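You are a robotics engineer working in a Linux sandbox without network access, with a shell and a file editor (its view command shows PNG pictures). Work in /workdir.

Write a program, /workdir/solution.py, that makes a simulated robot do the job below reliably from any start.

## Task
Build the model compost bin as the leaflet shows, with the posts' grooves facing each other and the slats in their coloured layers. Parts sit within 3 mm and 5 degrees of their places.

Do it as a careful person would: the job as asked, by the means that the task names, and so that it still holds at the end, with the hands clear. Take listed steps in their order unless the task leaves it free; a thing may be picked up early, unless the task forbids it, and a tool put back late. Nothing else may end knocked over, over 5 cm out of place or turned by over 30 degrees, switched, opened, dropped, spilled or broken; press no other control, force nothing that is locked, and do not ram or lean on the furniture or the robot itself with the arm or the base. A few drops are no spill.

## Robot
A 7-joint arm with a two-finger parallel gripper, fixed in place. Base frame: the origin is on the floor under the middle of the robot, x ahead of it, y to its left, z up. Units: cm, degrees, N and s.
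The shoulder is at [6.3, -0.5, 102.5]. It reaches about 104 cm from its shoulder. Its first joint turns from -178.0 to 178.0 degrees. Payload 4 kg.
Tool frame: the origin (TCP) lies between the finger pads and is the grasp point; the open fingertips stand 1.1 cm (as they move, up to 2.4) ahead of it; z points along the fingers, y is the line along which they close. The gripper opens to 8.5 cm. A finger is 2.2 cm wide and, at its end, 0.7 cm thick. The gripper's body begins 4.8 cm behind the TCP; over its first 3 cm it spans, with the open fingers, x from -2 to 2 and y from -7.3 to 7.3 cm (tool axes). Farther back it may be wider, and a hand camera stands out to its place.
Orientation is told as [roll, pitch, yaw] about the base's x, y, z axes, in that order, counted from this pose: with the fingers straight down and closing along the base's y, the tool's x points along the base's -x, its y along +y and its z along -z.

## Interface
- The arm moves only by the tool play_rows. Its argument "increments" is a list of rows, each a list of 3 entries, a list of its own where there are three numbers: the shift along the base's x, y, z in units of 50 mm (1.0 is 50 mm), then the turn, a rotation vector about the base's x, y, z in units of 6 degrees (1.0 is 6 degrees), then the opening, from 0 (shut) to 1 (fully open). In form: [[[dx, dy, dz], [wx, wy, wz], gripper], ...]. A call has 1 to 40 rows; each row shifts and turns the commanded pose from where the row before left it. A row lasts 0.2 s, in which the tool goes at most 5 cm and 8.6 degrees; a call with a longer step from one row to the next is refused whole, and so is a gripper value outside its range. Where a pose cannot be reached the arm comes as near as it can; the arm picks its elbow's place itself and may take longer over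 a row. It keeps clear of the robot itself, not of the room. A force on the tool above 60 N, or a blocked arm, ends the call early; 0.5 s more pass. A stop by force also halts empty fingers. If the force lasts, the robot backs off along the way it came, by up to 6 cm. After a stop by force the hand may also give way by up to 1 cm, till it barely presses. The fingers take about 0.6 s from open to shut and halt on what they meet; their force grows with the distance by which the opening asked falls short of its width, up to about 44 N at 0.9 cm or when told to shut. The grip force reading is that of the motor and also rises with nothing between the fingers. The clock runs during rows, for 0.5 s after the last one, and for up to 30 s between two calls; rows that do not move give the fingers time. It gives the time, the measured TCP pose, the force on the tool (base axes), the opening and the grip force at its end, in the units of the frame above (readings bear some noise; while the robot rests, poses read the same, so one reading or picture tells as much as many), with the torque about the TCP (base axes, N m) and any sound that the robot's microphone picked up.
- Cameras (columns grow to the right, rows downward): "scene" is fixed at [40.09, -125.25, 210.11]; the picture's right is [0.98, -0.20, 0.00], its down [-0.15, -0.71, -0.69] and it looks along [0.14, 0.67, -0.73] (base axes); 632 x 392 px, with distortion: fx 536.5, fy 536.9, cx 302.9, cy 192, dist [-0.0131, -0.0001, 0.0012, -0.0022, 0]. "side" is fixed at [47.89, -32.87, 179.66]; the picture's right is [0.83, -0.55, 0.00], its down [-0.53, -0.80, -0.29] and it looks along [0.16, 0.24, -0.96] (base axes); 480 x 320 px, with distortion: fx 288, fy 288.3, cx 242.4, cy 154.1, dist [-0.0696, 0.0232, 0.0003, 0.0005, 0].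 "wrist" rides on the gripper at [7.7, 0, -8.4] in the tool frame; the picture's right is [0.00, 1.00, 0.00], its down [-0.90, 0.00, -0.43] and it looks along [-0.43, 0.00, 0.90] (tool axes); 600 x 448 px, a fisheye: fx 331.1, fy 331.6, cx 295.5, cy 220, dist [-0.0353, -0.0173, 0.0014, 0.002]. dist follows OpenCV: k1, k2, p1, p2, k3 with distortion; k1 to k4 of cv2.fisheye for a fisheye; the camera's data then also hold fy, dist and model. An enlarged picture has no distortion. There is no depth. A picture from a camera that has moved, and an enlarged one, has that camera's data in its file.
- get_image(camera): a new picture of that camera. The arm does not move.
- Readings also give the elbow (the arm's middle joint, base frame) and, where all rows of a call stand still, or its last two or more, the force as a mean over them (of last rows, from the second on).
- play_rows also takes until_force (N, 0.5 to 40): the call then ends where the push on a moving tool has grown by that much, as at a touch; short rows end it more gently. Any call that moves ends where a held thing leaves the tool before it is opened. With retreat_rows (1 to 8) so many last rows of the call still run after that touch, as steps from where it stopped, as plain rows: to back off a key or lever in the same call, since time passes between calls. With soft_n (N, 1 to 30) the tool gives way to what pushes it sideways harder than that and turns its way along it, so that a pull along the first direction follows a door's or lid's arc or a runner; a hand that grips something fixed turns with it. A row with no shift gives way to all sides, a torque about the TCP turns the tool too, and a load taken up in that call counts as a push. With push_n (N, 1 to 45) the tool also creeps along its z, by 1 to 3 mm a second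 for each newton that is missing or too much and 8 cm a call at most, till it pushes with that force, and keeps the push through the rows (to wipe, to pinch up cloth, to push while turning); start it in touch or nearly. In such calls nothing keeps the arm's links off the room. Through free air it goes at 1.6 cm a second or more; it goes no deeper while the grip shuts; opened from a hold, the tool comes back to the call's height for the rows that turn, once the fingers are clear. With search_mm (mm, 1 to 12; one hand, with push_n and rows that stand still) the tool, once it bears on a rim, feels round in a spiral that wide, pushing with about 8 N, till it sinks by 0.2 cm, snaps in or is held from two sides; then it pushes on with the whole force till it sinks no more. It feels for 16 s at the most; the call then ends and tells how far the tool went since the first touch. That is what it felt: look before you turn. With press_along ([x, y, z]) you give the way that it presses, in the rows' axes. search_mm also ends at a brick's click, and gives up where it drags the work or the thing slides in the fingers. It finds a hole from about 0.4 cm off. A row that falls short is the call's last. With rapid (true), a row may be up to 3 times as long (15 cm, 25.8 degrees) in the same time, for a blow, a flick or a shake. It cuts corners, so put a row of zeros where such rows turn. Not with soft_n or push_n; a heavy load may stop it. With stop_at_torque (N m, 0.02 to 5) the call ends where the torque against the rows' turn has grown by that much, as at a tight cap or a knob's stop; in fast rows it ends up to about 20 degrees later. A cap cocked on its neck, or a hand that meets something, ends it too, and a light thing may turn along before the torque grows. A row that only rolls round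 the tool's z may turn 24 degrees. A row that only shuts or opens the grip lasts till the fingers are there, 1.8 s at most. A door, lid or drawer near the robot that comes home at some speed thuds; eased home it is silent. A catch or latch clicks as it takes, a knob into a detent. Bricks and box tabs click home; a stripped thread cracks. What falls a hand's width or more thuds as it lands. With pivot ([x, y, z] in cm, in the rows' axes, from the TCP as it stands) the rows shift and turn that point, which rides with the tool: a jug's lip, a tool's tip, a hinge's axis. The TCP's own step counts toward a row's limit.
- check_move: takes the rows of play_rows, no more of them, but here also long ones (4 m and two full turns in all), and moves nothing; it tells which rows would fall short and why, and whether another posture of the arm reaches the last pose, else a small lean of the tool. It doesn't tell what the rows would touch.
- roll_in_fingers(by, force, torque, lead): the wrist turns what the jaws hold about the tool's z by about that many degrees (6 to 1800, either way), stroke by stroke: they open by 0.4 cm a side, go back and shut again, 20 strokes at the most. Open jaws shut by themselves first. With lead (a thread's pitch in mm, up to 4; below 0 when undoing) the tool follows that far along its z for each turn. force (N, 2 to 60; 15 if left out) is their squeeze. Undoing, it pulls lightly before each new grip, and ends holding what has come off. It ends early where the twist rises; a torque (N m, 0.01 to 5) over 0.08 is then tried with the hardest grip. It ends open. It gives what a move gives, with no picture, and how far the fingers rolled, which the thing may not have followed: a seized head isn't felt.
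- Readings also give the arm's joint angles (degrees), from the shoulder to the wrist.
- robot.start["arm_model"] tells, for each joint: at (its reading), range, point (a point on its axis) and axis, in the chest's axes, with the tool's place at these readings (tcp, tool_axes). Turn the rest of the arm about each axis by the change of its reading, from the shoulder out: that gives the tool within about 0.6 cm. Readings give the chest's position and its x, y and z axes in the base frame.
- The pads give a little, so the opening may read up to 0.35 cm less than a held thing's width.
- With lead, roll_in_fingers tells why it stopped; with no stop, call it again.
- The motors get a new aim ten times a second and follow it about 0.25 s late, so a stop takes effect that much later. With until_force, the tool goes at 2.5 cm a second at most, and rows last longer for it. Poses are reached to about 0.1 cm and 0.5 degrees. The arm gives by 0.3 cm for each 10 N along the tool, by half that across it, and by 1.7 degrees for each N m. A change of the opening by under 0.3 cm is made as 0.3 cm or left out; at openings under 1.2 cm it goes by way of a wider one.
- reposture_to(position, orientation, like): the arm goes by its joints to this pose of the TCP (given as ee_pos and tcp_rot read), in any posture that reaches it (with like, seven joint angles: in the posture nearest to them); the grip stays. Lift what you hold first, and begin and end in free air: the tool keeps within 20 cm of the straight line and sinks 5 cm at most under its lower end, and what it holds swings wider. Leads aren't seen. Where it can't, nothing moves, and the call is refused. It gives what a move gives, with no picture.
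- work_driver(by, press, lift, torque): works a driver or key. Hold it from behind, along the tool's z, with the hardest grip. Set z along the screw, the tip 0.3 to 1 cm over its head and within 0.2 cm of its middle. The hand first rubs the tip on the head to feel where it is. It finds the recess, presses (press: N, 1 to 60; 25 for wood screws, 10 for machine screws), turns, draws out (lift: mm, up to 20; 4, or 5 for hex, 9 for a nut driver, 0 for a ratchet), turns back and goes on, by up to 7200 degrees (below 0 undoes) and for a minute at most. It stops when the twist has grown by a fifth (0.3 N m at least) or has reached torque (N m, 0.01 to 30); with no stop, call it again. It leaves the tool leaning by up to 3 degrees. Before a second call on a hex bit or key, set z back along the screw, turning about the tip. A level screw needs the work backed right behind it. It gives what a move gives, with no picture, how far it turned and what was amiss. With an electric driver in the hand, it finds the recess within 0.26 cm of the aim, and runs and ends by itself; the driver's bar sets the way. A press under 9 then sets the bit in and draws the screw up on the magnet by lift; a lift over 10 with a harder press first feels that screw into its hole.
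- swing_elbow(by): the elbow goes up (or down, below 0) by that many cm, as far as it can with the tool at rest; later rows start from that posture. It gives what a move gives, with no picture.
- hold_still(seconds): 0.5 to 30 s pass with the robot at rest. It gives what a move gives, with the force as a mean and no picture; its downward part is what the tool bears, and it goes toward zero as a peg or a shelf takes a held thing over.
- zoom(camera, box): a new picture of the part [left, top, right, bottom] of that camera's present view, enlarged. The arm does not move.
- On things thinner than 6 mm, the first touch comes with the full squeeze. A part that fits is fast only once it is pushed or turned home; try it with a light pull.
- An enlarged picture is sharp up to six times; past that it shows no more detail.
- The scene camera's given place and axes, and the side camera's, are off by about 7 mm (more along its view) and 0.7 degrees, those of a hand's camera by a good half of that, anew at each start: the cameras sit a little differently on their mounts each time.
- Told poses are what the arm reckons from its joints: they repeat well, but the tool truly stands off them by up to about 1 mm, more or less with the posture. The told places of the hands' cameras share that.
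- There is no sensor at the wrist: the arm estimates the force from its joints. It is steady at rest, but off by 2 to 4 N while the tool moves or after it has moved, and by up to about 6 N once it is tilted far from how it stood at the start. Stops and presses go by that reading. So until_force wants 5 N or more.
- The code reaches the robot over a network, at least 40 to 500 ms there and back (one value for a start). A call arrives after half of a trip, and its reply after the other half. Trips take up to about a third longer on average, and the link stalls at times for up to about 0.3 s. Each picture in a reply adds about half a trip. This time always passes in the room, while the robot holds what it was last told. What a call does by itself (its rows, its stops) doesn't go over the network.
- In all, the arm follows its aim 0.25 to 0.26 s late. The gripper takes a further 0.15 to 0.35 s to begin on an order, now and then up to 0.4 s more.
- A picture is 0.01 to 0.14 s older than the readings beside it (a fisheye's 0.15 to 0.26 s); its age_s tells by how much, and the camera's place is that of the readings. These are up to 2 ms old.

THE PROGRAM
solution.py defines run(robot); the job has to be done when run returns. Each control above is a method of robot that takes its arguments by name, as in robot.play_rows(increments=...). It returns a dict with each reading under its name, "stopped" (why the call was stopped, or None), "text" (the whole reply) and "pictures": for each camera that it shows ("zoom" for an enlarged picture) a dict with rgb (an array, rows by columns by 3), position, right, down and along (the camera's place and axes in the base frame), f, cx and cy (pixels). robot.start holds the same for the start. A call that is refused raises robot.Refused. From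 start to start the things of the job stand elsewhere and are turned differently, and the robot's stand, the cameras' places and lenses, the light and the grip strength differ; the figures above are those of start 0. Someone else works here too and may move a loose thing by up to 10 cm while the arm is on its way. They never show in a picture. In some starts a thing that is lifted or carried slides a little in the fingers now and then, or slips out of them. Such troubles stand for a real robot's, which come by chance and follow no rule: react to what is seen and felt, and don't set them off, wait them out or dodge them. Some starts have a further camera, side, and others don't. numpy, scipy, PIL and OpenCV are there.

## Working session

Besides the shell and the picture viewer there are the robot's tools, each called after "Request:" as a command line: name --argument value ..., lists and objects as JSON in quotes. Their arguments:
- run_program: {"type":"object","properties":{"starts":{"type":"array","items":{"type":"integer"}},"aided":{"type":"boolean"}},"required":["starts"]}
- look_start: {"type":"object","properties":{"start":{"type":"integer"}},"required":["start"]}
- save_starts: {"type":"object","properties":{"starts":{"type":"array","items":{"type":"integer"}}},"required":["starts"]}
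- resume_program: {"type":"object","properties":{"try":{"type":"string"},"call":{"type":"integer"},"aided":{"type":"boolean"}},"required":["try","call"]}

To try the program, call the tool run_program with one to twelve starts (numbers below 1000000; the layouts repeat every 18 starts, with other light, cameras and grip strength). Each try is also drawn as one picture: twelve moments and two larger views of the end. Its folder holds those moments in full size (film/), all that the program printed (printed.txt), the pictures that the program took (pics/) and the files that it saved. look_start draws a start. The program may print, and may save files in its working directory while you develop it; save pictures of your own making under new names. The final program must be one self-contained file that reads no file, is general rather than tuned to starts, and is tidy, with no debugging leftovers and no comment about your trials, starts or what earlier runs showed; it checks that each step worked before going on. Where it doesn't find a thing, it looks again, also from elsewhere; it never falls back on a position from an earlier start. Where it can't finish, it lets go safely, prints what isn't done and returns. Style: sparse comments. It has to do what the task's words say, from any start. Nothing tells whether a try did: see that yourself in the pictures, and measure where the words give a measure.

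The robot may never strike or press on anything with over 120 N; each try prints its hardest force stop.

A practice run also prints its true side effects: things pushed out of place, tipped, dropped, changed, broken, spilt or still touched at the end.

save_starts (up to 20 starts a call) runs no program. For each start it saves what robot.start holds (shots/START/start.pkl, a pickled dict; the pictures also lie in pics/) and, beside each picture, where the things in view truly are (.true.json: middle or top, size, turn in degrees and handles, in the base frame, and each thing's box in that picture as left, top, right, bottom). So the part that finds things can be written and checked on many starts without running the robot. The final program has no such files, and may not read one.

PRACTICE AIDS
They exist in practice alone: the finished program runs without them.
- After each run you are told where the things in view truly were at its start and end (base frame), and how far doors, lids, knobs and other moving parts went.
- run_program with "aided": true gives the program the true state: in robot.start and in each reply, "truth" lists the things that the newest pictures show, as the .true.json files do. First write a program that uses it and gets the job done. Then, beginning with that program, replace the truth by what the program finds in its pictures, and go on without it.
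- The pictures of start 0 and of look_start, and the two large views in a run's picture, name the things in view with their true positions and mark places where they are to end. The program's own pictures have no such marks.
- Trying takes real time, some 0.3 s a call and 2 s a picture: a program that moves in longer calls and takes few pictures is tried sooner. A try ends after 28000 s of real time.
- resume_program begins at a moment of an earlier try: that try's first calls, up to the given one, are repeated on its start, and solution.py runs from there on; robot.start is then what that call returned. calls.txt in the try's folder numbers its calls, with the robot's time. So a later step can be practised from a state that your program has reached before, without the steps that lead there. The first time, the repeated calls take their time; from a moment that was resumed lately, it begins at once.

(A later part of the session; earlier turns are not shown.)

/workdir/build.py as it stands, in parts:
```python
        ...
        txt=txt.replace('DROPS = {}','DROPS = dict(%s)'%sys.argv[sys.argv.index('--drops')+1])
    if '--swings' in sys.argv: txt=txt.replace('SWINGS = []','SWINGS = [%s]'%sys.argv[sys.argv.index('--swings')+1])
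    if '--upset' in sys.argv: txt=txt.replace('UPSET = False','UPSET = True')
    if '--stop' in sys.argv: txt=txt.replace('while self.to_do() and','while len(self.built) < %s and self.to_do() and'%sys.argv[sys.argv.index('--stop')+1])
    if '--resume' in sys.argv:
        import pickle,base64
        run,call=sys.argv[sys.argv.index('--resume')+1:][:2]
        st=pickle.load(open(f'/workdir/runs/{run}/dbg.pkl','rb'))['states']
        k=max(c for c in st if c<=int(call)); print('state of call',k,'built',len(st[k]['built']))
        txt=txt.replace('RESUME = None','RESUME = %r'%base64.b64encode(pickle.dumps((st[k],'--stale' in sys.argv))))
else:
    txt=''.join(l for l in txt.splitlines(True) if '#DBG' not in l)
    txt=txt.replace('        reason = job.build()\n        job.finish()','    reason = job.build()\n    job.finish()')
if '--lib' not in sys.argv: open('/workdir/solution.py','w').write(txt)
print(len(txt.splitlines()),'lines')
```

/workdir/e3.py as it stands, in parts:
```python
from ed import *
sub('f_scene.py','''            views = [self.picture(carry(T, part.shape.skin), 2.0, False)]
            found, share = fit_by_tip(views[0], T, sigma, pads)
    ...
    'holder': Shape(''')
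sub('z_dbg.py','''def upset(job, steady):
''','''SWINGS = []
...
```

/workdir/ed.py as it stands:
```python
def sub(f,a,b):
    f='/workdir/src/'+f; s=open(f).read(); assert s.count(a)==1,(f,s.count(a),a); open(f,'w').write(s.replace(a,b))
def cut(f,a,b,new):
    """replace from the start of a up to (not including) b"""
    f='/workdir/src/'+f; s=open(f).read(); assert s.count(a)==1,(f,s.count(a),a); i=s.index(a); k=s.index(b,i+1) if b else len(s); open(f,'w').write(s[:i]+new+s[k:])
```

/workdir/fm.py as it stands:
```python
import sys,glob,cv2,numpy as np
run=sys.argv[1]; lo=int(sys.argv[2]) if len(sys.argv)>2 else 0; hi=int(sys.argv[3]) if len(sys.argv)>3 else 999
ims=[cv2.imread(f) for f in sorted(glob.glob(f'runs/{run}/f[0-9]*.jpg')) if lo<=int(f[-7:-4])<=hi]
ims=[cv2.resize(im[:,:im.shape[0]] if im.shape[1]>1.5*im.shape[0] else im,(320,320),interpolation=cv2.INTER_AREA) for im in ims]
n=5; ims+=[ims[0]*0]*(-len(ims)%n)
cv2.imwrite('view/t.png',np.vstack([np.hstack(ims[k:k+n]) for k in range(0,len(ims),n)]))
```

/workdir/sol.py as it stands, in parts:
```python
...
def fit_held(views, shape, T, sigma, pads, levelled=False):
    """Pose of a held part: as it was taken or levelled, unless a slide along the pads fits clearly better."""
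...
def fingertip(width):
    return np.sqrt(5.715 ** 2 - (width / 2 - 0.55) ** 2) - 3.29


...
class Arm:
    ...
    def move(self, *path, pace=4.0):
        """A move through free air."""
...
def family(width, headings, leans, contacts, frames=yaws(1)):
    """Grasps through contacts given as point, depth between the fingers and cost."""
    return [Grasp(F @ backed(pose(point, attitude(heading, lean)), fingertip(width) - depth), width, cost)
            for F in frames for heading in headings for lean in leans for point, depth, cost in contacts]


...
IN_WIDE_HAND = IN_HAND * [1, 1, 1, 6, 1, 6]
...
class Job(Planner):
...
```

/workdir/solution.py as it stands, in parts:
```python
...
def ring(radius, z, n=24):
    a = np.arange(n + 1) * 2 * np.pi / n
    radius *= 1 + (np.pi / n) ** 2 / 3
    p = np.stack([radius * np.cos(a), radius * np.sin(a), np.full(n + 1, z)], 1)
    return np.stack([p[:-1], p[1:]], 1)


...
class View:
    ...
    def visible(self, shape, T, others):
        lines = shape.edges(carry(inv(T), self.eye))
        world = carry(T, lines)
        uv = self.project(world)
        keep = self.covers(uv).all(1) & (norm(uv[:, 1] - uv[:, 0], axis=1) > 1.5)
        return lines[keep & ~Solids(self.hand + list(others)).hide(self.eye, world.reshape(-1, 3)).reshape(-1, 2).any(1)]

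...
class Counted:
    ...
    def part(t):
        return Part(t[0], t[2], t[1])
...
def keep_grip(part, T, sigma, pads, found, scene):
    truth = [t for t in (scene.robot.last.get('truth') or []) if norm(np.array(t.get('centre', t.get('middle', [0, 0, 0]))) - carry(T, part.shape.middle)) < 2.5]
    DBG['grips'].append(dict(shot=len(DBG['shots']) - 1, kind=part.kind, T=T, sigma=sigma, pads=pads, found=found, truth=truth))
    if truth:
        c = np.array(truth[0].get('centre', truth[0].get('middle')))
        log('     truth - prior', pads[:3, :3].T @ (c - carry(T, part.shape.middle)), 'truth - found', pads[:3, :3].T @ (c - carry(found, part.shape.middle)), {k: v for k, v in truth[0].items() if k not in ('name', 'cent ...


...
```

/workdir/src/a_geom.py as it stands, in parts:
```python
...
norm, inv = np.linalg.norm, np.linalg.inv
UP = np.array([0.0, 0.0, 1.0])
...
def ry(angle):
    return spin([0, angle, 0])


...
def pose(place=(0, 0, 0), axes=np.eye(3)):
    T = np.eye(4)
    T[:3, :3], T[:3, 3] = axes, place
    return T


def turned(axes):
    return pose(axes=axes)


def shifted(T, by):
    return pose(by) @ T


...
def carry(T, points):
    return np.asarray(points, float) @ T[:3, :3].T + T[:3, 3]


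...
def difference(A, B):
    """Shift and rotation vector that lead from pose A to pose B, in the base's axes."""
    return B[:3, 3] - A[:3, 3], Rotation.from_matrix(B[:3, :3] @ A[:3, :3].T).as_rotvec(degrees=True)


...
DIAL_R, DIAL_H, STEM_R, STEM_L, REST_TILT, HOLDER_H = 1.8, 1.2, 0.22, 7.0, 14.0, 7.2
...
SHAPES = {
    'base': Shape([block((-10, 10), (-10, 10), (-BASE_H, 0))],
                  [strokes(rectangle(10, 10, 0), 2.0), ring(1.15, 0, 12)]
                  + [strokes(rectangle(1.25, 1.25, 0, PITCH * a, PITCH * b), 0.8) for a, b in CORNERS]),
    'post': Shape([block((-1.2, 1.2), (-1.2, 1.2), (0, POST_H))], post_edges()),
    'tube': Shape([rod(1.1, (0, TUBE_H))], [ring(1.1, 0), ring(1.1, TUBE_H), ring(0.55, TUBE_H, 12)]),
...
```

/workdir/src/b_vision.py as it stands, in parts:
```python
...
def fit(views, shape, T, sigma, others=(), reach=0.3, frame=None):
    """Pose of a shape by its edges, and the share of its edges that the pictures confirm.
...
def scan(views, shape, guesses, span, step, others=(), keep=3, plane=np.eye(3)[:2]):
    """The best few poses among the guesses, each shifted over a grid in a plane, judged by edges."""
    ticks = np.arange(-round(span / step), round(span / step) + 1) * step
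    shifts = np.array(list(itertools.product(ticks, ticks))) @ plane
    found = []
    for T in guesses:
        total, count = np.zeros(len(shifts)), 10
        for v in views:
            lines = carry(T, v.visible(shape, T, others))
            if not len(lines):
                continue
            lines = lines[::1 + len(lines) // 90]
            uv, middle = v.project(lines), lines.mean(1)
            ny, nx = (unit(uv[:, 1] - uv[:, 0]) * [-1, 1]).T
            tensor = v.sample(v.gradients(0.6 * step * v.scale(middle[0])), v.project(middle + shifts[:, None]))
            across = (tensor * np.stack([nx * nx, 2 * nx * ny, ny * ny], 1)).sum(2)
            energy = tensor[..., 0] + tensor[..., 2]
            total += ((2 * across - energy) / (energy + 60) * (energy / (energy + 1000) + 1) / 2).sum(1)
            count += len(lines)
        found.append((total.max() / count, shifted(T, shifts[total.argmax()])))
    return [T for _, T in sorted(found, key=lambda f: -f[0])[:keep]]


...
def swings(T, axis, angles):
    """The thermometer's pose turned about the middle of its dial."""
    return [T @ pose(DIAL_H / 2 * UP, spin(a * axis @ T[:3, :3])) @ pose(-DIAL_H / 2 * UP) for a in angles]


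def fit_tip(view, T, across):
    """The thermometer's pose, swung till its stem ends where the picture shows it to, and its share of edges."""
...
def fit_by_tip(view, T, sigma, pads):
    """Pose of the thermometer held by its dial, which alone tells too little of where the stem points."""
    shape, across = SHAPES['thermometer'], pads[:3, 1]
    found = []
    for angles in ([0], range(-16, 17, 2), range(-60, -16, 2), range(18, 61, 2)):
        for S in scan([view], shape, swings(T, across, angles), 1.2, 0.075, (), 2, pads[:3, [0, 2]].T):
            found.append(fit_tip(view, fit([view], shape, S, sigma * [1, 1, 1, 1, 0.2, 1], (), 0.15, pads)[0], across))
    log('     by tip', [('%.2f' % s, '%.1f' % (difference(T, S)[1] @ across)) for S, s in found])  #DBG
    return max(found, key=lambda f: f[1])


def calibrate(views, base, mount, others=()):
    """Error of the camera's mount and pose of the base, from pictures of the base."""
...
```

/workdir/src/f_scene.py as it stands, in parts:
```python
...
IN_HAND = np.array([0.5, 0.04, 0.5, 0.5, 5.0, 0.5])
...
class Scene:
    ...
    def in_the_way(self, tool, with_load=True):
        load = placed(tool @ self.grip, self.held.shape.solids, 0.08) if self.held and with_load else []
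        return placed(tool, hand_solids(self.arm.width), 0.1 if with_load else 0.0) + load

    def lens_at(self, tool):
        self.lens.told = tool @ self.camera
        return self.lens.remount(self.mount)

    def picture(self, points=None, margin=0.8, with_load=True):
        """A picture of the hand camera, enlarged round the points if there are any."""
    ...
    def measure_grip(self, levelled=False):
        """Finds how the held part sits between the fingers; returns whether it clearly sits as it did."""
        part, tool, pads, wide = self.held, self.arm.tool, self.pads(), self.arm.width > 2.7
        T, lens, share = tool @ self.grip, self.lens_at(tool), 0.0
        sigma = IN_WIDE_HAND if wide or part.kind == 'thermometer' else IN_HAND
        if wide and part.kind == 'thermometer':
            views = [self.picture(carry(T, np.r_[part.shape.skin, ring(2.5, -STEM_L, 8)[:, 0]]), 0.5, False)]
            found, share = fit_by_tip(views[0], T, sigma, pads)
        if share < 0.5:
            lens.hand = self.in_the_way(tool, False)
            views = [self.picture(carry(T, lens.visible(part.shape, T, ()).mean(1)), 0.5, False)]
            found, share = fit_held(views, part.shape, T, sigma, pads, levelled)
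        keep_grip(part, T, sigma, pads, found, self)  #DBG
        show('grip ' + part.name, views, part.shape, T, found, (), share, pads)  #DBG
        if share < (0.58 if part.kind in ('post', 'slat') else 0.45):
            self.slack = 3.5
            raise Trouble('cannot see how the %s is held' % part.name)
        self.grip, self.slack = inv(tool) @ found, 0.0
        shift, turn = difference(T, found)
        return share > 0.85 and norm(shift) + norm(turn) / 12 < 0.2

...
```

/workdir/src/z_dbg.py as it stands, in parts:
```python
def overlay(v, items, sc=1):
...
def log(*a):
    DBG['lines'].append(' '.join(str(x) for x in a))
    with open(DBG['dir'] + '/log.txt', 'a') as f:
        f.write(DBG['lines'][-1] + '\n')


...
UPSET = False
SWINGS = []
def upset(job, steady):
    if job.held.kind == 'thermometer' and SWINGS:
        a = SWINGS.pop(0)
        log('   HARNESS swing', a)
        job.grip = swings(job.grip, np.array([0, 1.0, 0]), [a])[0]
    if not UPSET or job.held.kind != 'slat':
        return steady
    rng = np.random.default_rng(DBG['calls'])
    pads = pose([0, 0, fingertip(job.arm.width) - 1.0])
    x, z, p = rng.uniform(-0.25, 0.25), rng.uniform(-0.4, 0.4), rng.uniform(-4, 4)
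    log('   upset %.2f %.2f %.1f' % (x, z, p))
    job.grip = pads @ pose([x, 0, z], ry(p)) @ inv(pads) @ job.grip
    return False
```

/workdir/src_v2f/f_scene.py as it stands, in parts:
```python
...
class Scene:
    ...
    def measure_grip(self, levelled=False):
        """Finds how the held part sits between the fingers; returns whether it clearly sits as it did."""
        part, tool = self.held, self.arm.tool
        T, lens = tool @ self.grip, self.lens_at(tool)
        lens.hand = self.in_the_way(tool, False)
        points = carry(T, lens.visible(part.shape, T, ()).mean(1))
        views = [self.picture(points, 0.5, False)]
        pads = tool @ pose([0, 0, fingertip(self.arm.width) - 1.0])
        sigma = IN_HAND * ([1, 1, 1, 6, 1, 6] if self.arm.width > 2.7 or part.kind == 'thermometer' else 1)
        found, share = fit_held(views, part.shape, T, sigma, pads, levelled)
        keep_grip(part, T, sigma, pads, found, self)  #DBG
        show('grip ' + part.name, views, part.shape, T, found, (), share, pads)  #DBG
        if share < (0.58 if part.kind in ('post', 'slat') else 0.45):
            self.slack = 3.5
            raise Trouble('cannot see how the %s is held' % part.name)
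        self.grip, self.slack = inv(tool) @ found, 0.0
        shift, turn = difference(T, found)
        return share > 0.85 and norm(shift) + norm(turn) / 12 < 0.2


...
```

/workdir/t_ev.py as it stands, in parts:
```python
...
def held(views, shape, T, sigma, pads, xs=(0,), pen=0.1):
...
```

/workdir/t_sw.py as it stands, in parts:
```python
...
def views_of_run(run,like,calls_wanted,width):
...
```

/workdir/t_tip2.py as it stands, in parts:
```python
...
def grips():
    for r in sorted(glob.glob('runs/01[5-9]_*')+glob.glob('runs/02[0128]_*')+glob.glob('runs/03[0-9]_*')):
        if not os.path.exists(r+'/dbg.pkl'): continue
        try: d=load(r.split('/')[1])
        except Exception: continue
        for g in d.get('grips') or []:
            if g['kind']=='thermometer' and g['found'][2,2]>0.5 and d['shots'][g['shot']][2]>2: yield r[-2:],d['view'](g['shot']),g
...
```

View /workdir/view/t.png

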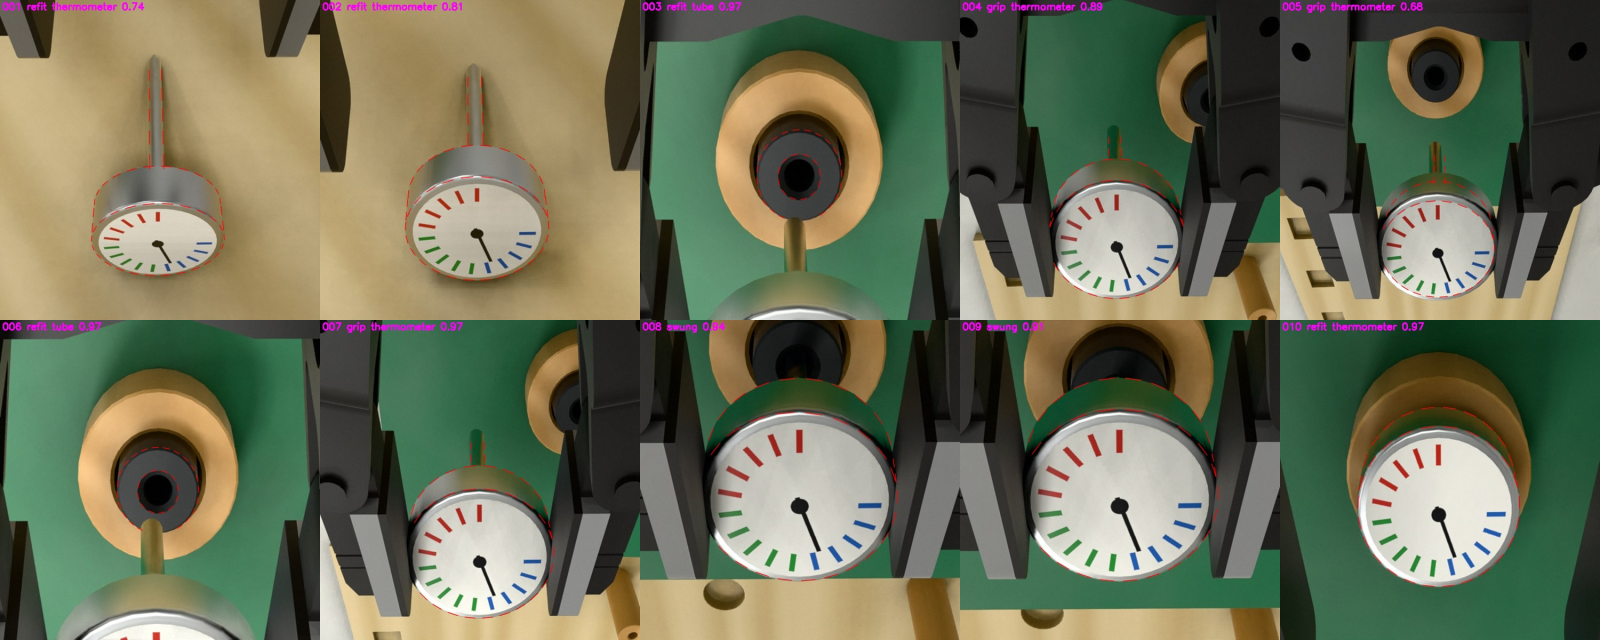

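```bash
cd /workdir && cat > e4.py <<'EOF'
from ed import *
cut('b_vision.py','    found = []\n    for angles in ([0]','    log(','''    near, found = range(-16, 17, 2), []
    for angles, span in (([0], 0.15), (near, 0.3), (near, 1.2), (range(-60, -16, 2), 1.2), (range(18, 61, 2), 1.2)):
        for S in scan([view], shape, swings(T, across, angles), span, 0.075, (), 2, pads[:3, [0, 2]].T):
            found.append(fit_tip(view, fit([view], shape, S, sigma * [1, 1, 1, 1, 0.2, 1], (), 0.15, pads)[0], across))
''')
sub('b_vision.py','''    return max(found, key=lambda f: f[1])


def calibrate''','''    return max(found, key=lambda f: f[1] - 0.08 * norm((f[0] - T)[:3, 3]))


def calibrate''')
EOF
python e4.py && python build.py --lib && cat > t_tip5.py <<'EOF'
from t_tip2 import *
import sys
out=[]; sol.log=lambda *a:out.append(a)
rng=np.random.default_rng(int(sys.argv[1])); amp=float(sys.argv[2]); sh=float(sys.argv[3])
E=[]
for name,v,g in grips():
    T0,pads=g['T'],g['pads']
    R,s0=fit_by_tip(v,T0,IN_WIDE_HAND,pads)
    if s0<0.5: continue
    tip=lambda T:carry(T,-STEM_L*UP)
    T=shifted(swings(R,pads[:3,1],[rng.uniform(-amp,amp)])[0],pads[:3,[0,2]]@rng.uniform(-sh,sh,2))
    F,s=fit_by_tip(v,T,IN_WIDE_HAND,pads)
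    e=norm((tip(F)-tip(R))[:2]); E.append((norm((tip(R)-tip(T0))[:2]),e,s0,s))
    if e>0.25 or s<0.6 or norm((R-T0)[:3,3])>0.35: print(name,'ref %.2f'%s0,(R-T0)[:3,3],'now %.2f tip err %.2f'%(s,e),(F-R)[:3,3])
print(len(E)); print(np.percentile(E,[5,50,90,97],axis=0))
EOF
export OMP_NUM_THREADS=1 OPENBLAS_NUM_THREADS=1; python t_tip5.py 0 10 0.1 > o1.txt & python t_tip5.py 1 40 0.6 > o2.txt; wait; cat o1.txt o2.txt
```

```text
2342 lines
t8 ref 0.91 [ 0.27 -0.26 -0.02] now 0.88 tip err 0.07 [-0.02  0.02  0.02]
39 ref 0.83 [ 0.09  0.23 -0.35] now 0.87 tip err 0.08 [-0.03 -0.01  0.02]
57 ref 0.81 [ 0.06  0.25 -0.34] now 0.78 tip err 0.02 [-0.01 -0.01  0.02]
70 ref 0.83 [ 0.07  0.2  -0.3 ] now 0.83 tip err 0.01 [-0. -0.  0.]
76 ref 0.82 [-0.24  0.3  -0.08] now 0.82 tip err 0.03 [-0.01  0.01 -0.01]
79 ref 0.97 [-0.09 -0.25 -0.25] now 0.97 tip err 0.02 [0.   0.   0.01]
83 ref 0.96 [-0.03 -0.45 -0.03] now 0.96 tip err 0.07 [-0. -0. -0.]
86 ref 0.88 [ 0.34  0.16 -0.13] now 0.79 tip err 0.03 [ 0.01 -0.01 -0.01]
87 ref 0.78 [-0.3   0.23 -0.18] now 0.75 tip err 0.00 [-0.  0. -0.]
88 ref 0.80 [ 0.02  0.26 -0.28] now 0.87 tip err 0.10 [-0.02 -0.    0.02]
90 ref 0.90 [ 0.1   0.24 -0.45] now 0.83 tip err 0.02 [-0.01  0.04 -0.03]
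01 ref 0.81 [0.02 0.23 0.32] now 0.96 tip err 0.50 [ 0.03 -0.03  0.08]
67
[[0.08 0.   0.78 0.78]
 [0.24 0.02 0.88 0.88]
 [0.69 0.09 0.96 0.96]
 [0.81 0.14 0.97 0.97]]
14 ref 0.97 [0.08 0.04 0.06] now 0.76 tip err 0.31 [ 0.38  0.29 -0.49]
t8 ref 0.91 [ 0.27 -0.26 -0.02] now 0.84 tip err 0.07 [-0.02  0.02  0.02]
39 ref 0.83 [ 0.09  0.23 -0.35] now 0.83 tip err 0.01 [ 0.  0. -0.]
57 ref 0.81 [ 0.06  0.25 -0.34] now 0.81 tip err 0.01 [-0.   -0.01  0.01]
64 ref 0.86 [ 0.07  0.17 -0.23] now 0.00 tip err 4.96 [-0.21 -0.3   0.02]
70 ref 0.83 [ 0.07  0.2  -0.3 ] now 0.83 tip err 0.01 [-0. -0.  0.]
76 ref 0.82 [-0.24  0.3  -0.08] now 0.82 tip err 0.04 [-0.01  0.02 -0.01]
79 ref 0.97 [-0.09 -0.25 -0.25] now 0.97 tip err 0.02 [0.   0.   0.01]
83 ref 0.96 [-0.03 -0.45 -0.03] now 0.66 tip err 0.41 [ 0.02 -0.86 -0.97]
86 ref 0.88 [ 0.34  0.16 -0.13] now 0.76 tip err 0.02 [-0.06 -0.03  0.06]
87 ref 0.78 [-0.3   0.23 -0.18] now 0.72 tip err 0.08 [ 0.07 -0.07  0.12]
88 ref 0.87 [ 0.01  0.19 -0.25] now 0.00 tip err 4.48 [0.21 0.29 0.08]
88 ref 0.80 [ 0.02  0.26 -0.28] now 0.94 tip err 0.16 [-0.02 -0.22  0.36]
88 ref 0.83 [ 0.02  0.17 -0.22] now 0.59 tip err 0.26 [ 0.22  0.43 -0.53]
90 ref 0.90 [ 0.1   0.24 -0.45] now 0.93 tip err 0.09 [-0.  0.  0.]
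01 ref 0.81 [0.02 0.23 0.32] now 0.87 tip err 0.06 [0.   0.02 0.03]
01 ref 0.67 [ 0.04 -0.1  -0.14] now 0.82 tip err 0.30 [0.06 0.22 0.34]
01 ref 0.74 [-0.    0.08  0.11] now 0.56 tip err 0.13 [ 0.04 -0.5  -0.35]
67
[[0.08 0.   0.78 0.61]
 [0.24 0.02 0.88 0.87]
 [0.69 0.15 0.96 0.95]
 [0.81 0.49 0.97 0.97]]
```

```bash
cd /workdir && cat > e5.py <<'EOF'
from ed import *
cut('z_dbg.py',"    if job.held.kind == 'thermometer' and SWINGS:",'    if not UPSET','')
sub('z_dbg.py','''SWINGS = []
''','''SWINGS = []
plain_lower = Job.lower


def harness_lower(job, goal, depth):
    if job.held.kind == 'thermometer' and depth and SWINGS:
        a = SWINGS.pop(0)
        log('   HARNESS tilt', a)
        job.arm.move(job.pads() @ turned(ry(a)) @ inv(job.pads()) @ job.arm.aim)
    return plain_lower(job, goal, depth)


Job.lower = harness_lower
''')
EOF
python e5.py && python build.py --resume 030_start101 587 --swings="" --swings "14,-14"
```

```text
state of call 587 built 18
2350 lines
```

Request:
resume_program --try "030_start101" --call 587

```text
start 101: the program ran to its end; ended at 1287 s after 53 calls; force stops 0; side effects: none; picture: runs/033_start101/film.png
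truly, at the start (base frame, cm): compost bin base middle [60.8, -4.2, 75.1], turned -90.0 degrees; brown slat middle [67.9, 15.3, 76.0], turned -92.0 degrees; brown slat middle [72.9, 15.1, 76.0], turned -92.0 degrees; brown slat middle [47.9, 15.9, 76.0], turned -92.0 degrees; brown slat middle [52.9, 15.7, 76.0], turned -92.0 degrees; green slat middle [53.4, 31.4, 76.0], turned -92.0 degrees; green slat middle [58.4, 31.3, 76.0], turned -92.0 degrees; green slat middle [63.4, 31.1, 76.0], turned -92.0 degrees; green slat middle [62.9, 15.4, 76.0], turned -92.0 degrees; yellow slat middle [48.4, 31.6, 76.0], turned -92.0 degrees; yellow slat middle [73.4, 30.8, 76.0], turned -92.0 degrees; yellow slat middle [57.9, 15.6, 76.0], turned -92.0 degrees; yellow slat middle [68.4, 31.0, 76.0], turned -92.0 degrees; grooved post middle [48.2, -23.4, 79.9], turned 3.0 degrees; grooved post middle [48.5, -30.2, 79.9], turned -87.0 degrees; grooved post middle [48.8, -37.0, 79.9], turned -177.0 degrees
truly, at the end (base frame, cm): compost bin base middle [60.8, -4.2, 75.1], turned -90.0 degrees; brown slat middle [53.8, -4.3, 77.8], turned -90.0 degrees; brown slat middle [60.8, -11.2, 77.8], turned 0.0 degrees; green slat middle [53.8, -4.2, 81.0], turned -90.0 degrees; green slat middle [60.8, -11.2, 81.0], turned -180.0 degrees; yellow slat middle [53.8, -4.2, 84.2], turned 90.0 degrees; grooved post middle [67.9, -11.2, 80.3], turned 90.0 degrees; grooved post middle [53.8, 2.7, 80.3], turned -90.0 degrees; grooved post middle [53.8, -11.3, 80.3], turned 0.0 degrees; air pipe middle [60.9, -4.2, 82.0], turned -154.0 degrees; compost bin lid middle [60.9, -4.1, 87.0], turned -180.0 degrees; compost thermometer middle [60.9, -4.1, 86.4], turned 134.0 degrees; slat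 board middle [60.6, 23.4, 74.6], turned -92.0 degrees; compost bin leaflet middle [94.2, -8.5, 87.3], turned -106.0 degrees; post board middle [60.5, -34.4, 78.2], turned -87.0 degrees
built 19 real 92 s waiting 84 sim 1287.2 pics 14
```

```bash
cd /workdir && r=$(ls runs | tail -1); grep -v "by tip" runs/$r/log.txt | cut -c1-200 ; python fm.py $r
```

```text
== ('thermometer',) thermometer [ 63.74 -37.31  76.5 ] z77 cost 5.7 leans -5 72 w 3.6 [-1.22  0.    1.7 ] t 1201.1 real 1 call 1
  [001] refit thermometer share 0.74 shot 2 [ 62.49 -39.45  77.04] -120.1 moved [ 0.03  0.04 -0.06  0.17 -0.1   0.29]
  [002] refit thermometer share 0.90 shot 3 [ 62.5  -39.42  76.95] -120.2 moved [ 0.01  0.03 -0.08  0.12 -0.07 -0.12]
  closed 3.55 42.1 [-0.2  2.1 -2.1] [-0.08  0.   -0.01 -0.17 -0.02 -0.4 ]
   carry 25 heights 3.0 4.2 18.3
  [003] refit tube share 0.97 shot 4 [60.75 -4.3  74.79] -62.8 moved [ 0.   -0.07  0.1  -0.07  0.    0.01]
  [004] grip thermometer share 0.86 shot 5 [56.71 -4.44 98.6 ] -91.0 moved [-0.02  0.05  0.2  -1.2   0.62 -0.34]
   settled 0 0.023
   HARNESS tilt 14
    h 6.55 [-0.05  0.04  0.04  0.27 -0.33  0.43] [2.2 5.3 0. ] [0.55, 0.09, -0.26]
   !! t 1231.7 stopped in row 6: the force on the tool changed by as much as was asked; the commanded pose now lies on the row's line, as far along as the tool got []
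    h 4.95 [0. 0. 0. 0. 0. 0.] [4.2 4.9 1.8] [0.33, 0.13, -0.78]
  lowered to 6.24 (0, 0)
  [005] grip thermometer share 0.89 shot 6 [ 60.82  -4.6  100.38] -89.8 moved [ 0.02 -0.01  0.02  0.16 -0.1  -0.07]
  [006] refit tube share 0.97 shot 7 [60.75 -4.3  74.84] -62.8 moved [-0.    0.    0.05 -0.09  0.02  0.02]
  [007] grip thermometer share 1.00 shot 8 [56.84 -4.3  98.6 ] -89.6 moved [-0.   -0.02 -0.05  0.43  0.16 -0.08]
   settled 0 0.045
   HARNESS tilt -14
    h 6.55 [ 0.09 -0.03 -0.05  0.01  0.47 -0.22] [1.6 3.5 1.3] [0.22, 0.36, -0.17]
   !! t 1246.1 stopped in row 6: the force on the tool changed by as much as was asked; the commanded pose now lies on the row's line, as far along as the tool got []
    h 4.95 [0. 0. 0. 0. 0. 0.] [ 1.   3.5 -0.1] [0.1, 0.32, -0.2]
  lowered to 6.04 (0, 0)
  [008] grip thermometer share 0.79 shot 9 [60.79 -3.89 99.86] -90.6 moved [ 0.05  0.03  0.02 -0.63 -5.26  0.08]
   off [-0.05  0.22  0.05] [ 0.26 -0.08  0.31] [38.6, 57.4, 24.3, 70.2, 49.0, 90.4, -124.7]
  [009] refit tube share 0.94 shot 10 [60.77 -4.32 74.84] -62.8 moved [ 0.02 -0.02  0.   -0.01 -0.    0.01]
  [010] grip thermometer share 0.79 shot 11 [56.81 -4.59 98.56] -90.1 moved [-0.03 -0.02  0.12 -0.03  1.4   0.01]
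   settled 1 0.067
    h 6.55 [ 0.03 -0.08 -0.02 -0.14 -0.15 -0.25] [2.7 5.4 1.5] [0.38, 0.22, -0.54]
    h 4.95 [ 0.03 -0.09 -0.06 -0.14 -0.12 -0.24] [2.8 5.9 0.8] [0.32, 0.26, -0.43]
     tight 0.88 loose 0.84 [ 0.08  0.02 -0.02 -0.29 -2.    0.5 ]
  [011] swung share 0.88 shot 12 [60.82 -4.05 94.19] -90.4 moved [ 0.02  0.01 -0.01 -0.16  0.1   0.54]
    h 3.35 [ 0.05 -0.11 -0.12 -0.14 -0.12 -0.24] [3.2 5.5 0.3] [0.24, 0.33, -0.35]
     tight 0.88 loose 0.88 [ 0.09  0.02 -0.06 -0.25 -1.83  0.49]
  [012] swung share 0.88 shot 13 [60.84 -4.05 92.54] -90.4 moved [ 0.02  0.01 -0.04 -0.18  0.04  0.4 ]
    h 1.75 [ 0.03 -0.14 -0.09 -0.14 -0.12 -0.24] [ 1.3  5.3 -0.3] [0.15, 0.24, -0.28]
    h -0.25 [ 0.04 -0.21  0.18 -0.45 -0.24 -0.26] [2.  3.4 6. ] [0.15, 0.37, -0.4]
  lowered to 0.01 (1, 0)
  [013] refit thermometer share 0.97 shot 14 [60.81 -4.23 89.18] -89.8 moved [ 0.01  0.03 -0.02 -0.32 -0.02  0.03]
  adopted ('thermometer',) 0.07 [ 0.01  0.03 -0.02 -0.32 -0.02  0.03]
```

View /workdir/view/t.png

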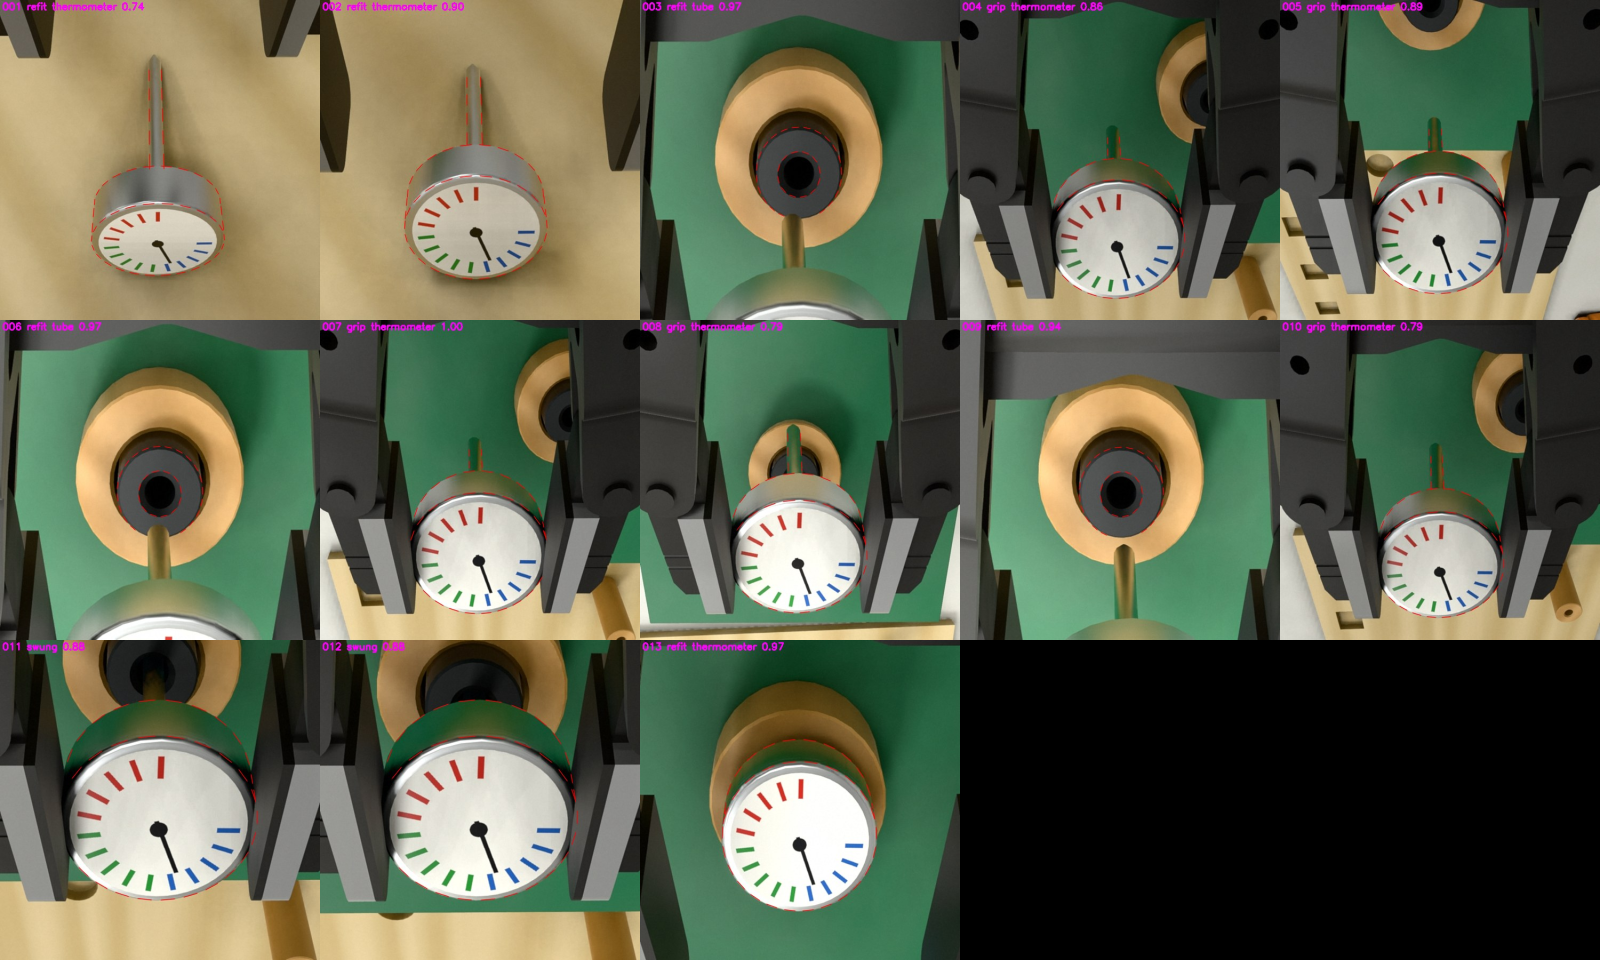

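```bash
cd /workdir && cat > t_sw2.py <<'EOF'
from t_tip2 import *
from t_sw import views_of_run
sol.log=lambda *a:None
sh=SHAPES['dial']; ims=[]
for run,cs in (('100',(633,642,645,655,658)),('101',(613,620,623,630,633))):
    grip=inv(family(3.6,[0],[72],[([0,0,1.3],1.0,0)])[0].G); row=[]
    for v in views_of_run('029_start'+run,'030_start'+run,cs,3.52):
        pads=v.tool@pose([0,0,fingertip(3.52)-1]); T=v.tool@grip
        F,s=fit_held([v],sh,T,IN_WIDE_HAND,pads)
        G,s2=fit_by_tip(v,T,IN_WIDE_HAND,pads)
        print(run,'dial %.2f %.1f'%(s,norm(difference(T,F)[1])),'tip %.2f %.1f'%(s2,norm(difference(T,G)[1])))
        row.append(cv2.resize(overlay(v,[(sh,F,(),(255,0,0))]),(320,320)))
    ims.append(np.hstack(row))
cv2.imwrite('view/t.png',np.vstack(ims))
A=[]
for name,v,g in grips():
    R,s0=fit_by_tip(v,g['T'],IN_WIDE_HAND,g['pads'])
    if s0<0.5: continue
    F,s=fit_held([v],sh,R,IN_WIDE_HAND,g['pads']); A.append(norm(difference(R,F)[1]))
    if A[-1]>6: print(name,s,A[-1])
print(len(A),np.percentile(A,[50,90,100]))
EOF
export OMP_NUM_THREADS=1 OPENBLAS_NUM_THREADS=1; python t_sw2.py
```

```text
100 dial 1.00 0.8 tip 0.89 1.3
100 dial 0.91 32.9 tip 0.00 32.8
100 dial 0.80 11.1 tip 0.00 42.4
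100 dial 0.82 18.2 tip 0.00 16.1
100 dial 0.91 33.9 tip 0.00 0.1
101 dial 0.97 1.4 tip 0.95 1.4
101 dial 0.89 1.1 tip 0.00 1.1
101 dial 0.93 1.3 tip 0.00 1.2
101 dial 0.97 0.1 tip 0.00 3.2
101 dial 1.00 0.3 tip 0.00 3.4
72 [0.61 2.17 4.18]
```

View /workdir/view/t.png

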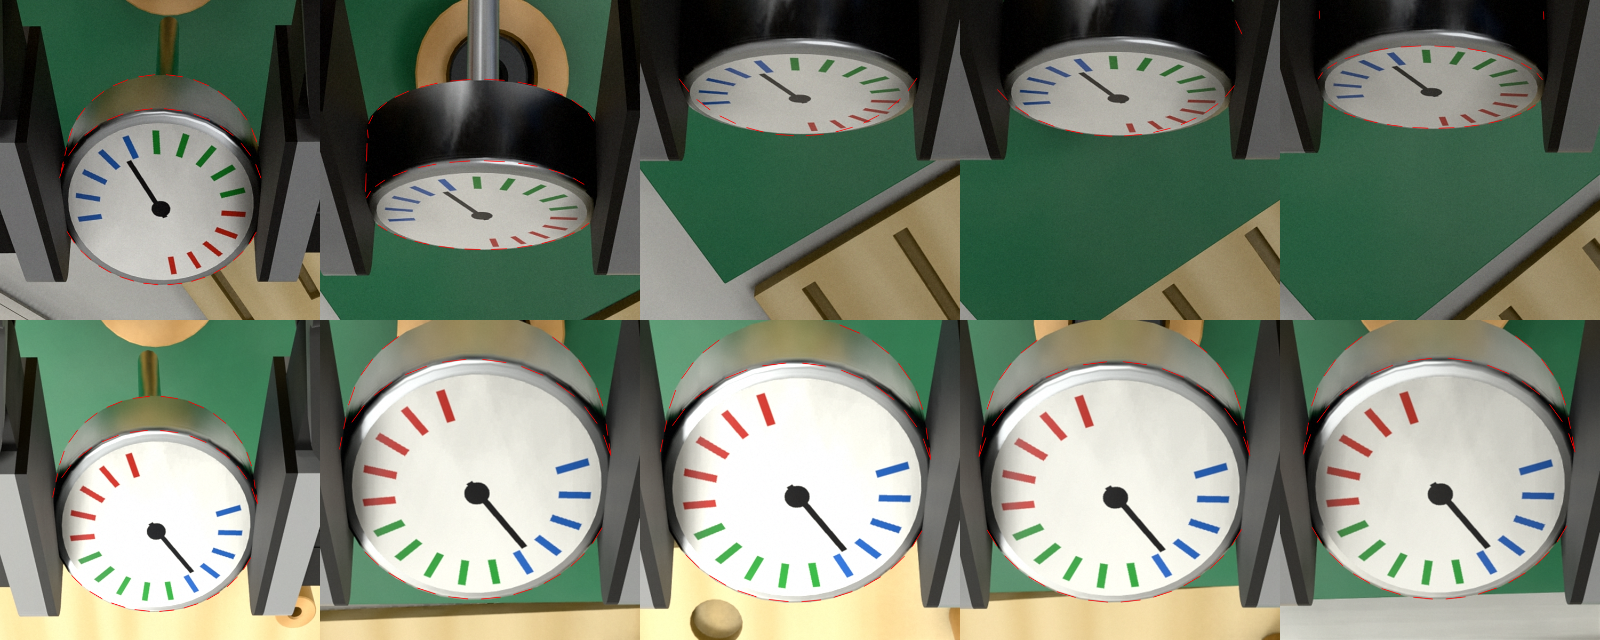

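```bash
cd /workdir && cat > e6.py <<'EOF'
from ed import *
cut('f_scene.py','        T, lens, share = tool','        keep_grip(','''        T, lens = tool @ self.grip, self.lens_at(tool)
        sigma = IN_WIDE_HAND if wide or part.kind == 'thermometer' else IN_HAND
        if wide and part.kind == 'thermometer':
            views = [self.picture(carry(T, np.r_[part.shape.skin, ring(2.5, -STEM_L, 8)[:, 0]]), 0.5, False)]
            found, share = fit_by_tip(views[0], T, sigma, pads)
            if share < 0.55:
                found, share = fit_held(views, SHAPES['dial'], T, sigma, pads)
        else:
            lens.hand = self.in_the_way(tool, False)
            views = [self.picture(carry(T, lens.visible(part.shape, T, ()).mean(1)), 0.5, False)]
            found, share = fit_held(views, part.shape, T, sigma, pads, levelled)
''')
EOF
python e6.py && python build.py --final && python lint.py; cp solution.py final_v2g.py; rm -rf src_v2g; cp -r src src_v2g; python build.py; sed -n '/def pads/,/finding the parts/p' src/f_scene.py
```

```text
2094 lines
once: ['run']
undefined: set()
swung 1326 {'share'}
attrs never read set()
2352 lines
    def pads(self):
        return self.arm.tool @ pose([0, 0, fingertip(self.arm.width) - 1.0])

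    def measure_grip(self, levelled=False):
        """Finds how the held part sits between the fingers; returns whether it clearly sits as it did."""
        part, tool, pads, wide = self.held, self.arm.tool, self.pads(), self.arm.width > 2.7
        T, lens = tool @ self.grip, self.lens_at(tool)
        sigma = IN_WIDE_HAND if wide or part.kind == 'thermometer' else IN_HAND
        if wide and part.kind == 'thermometer':
            views = [self.picture(carry(T, np.r_[part.shape.skin, ring(2.5, -STEM_L, 8)[:, 0]]), 0.5, False)]
            found, share = fit_by_tip(views[0], T, sigma, pads)
            if share < 0.55:
                found, share = fit_held(views, SHAPES['dial'], T, sigma, pads)
        else:
            lens.hand = self.in_the_way(tool, False)
            views = [self.picture(carry(T, lens.visible(part.shape, T, ()).mean(1)), 0.5, False)]
            found, share = fit_held(views, part.shape, T, sigma, pads, levelled)
        keep_grip(part, T, sigma, pads, found, self)  #DBG
        show('grip ' + part.name, views, part.shape, T, found, (), share, pads)  #DBG
        if share < (0.58 if part.kind in ('post', 'slat') else 0.45):
            self.slack = 3.5
            raise Trouble('cannot see how the %s is held' % part.name)
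        self.grip, self.slack = inv(tool) @ found, 0.0
        shift, turn = difference(T, found)
        return share > 0.85 and norm(shift) + norm(turn) / 12 < 0.2

    def swung(self):
        """Whether the held thermometer has turned in the fingers, as it may with no force felt if its tip misses the tube."""
        T, shape = self.arm.tool @ self.grip, SHAPES['dial']
        views = [self.picture(carry(T, shape.skin), 0.8, False)]
        found, share = fit_held(views, shape, T, IN_WIDE_HAND, self.pads())
        show('swung', views, shape, T, found, (), share, self.pads())  #DBG
        return norm(difference(T, found)[1]) > 11


# ---------------------------------------------------------------- finding the parts
```

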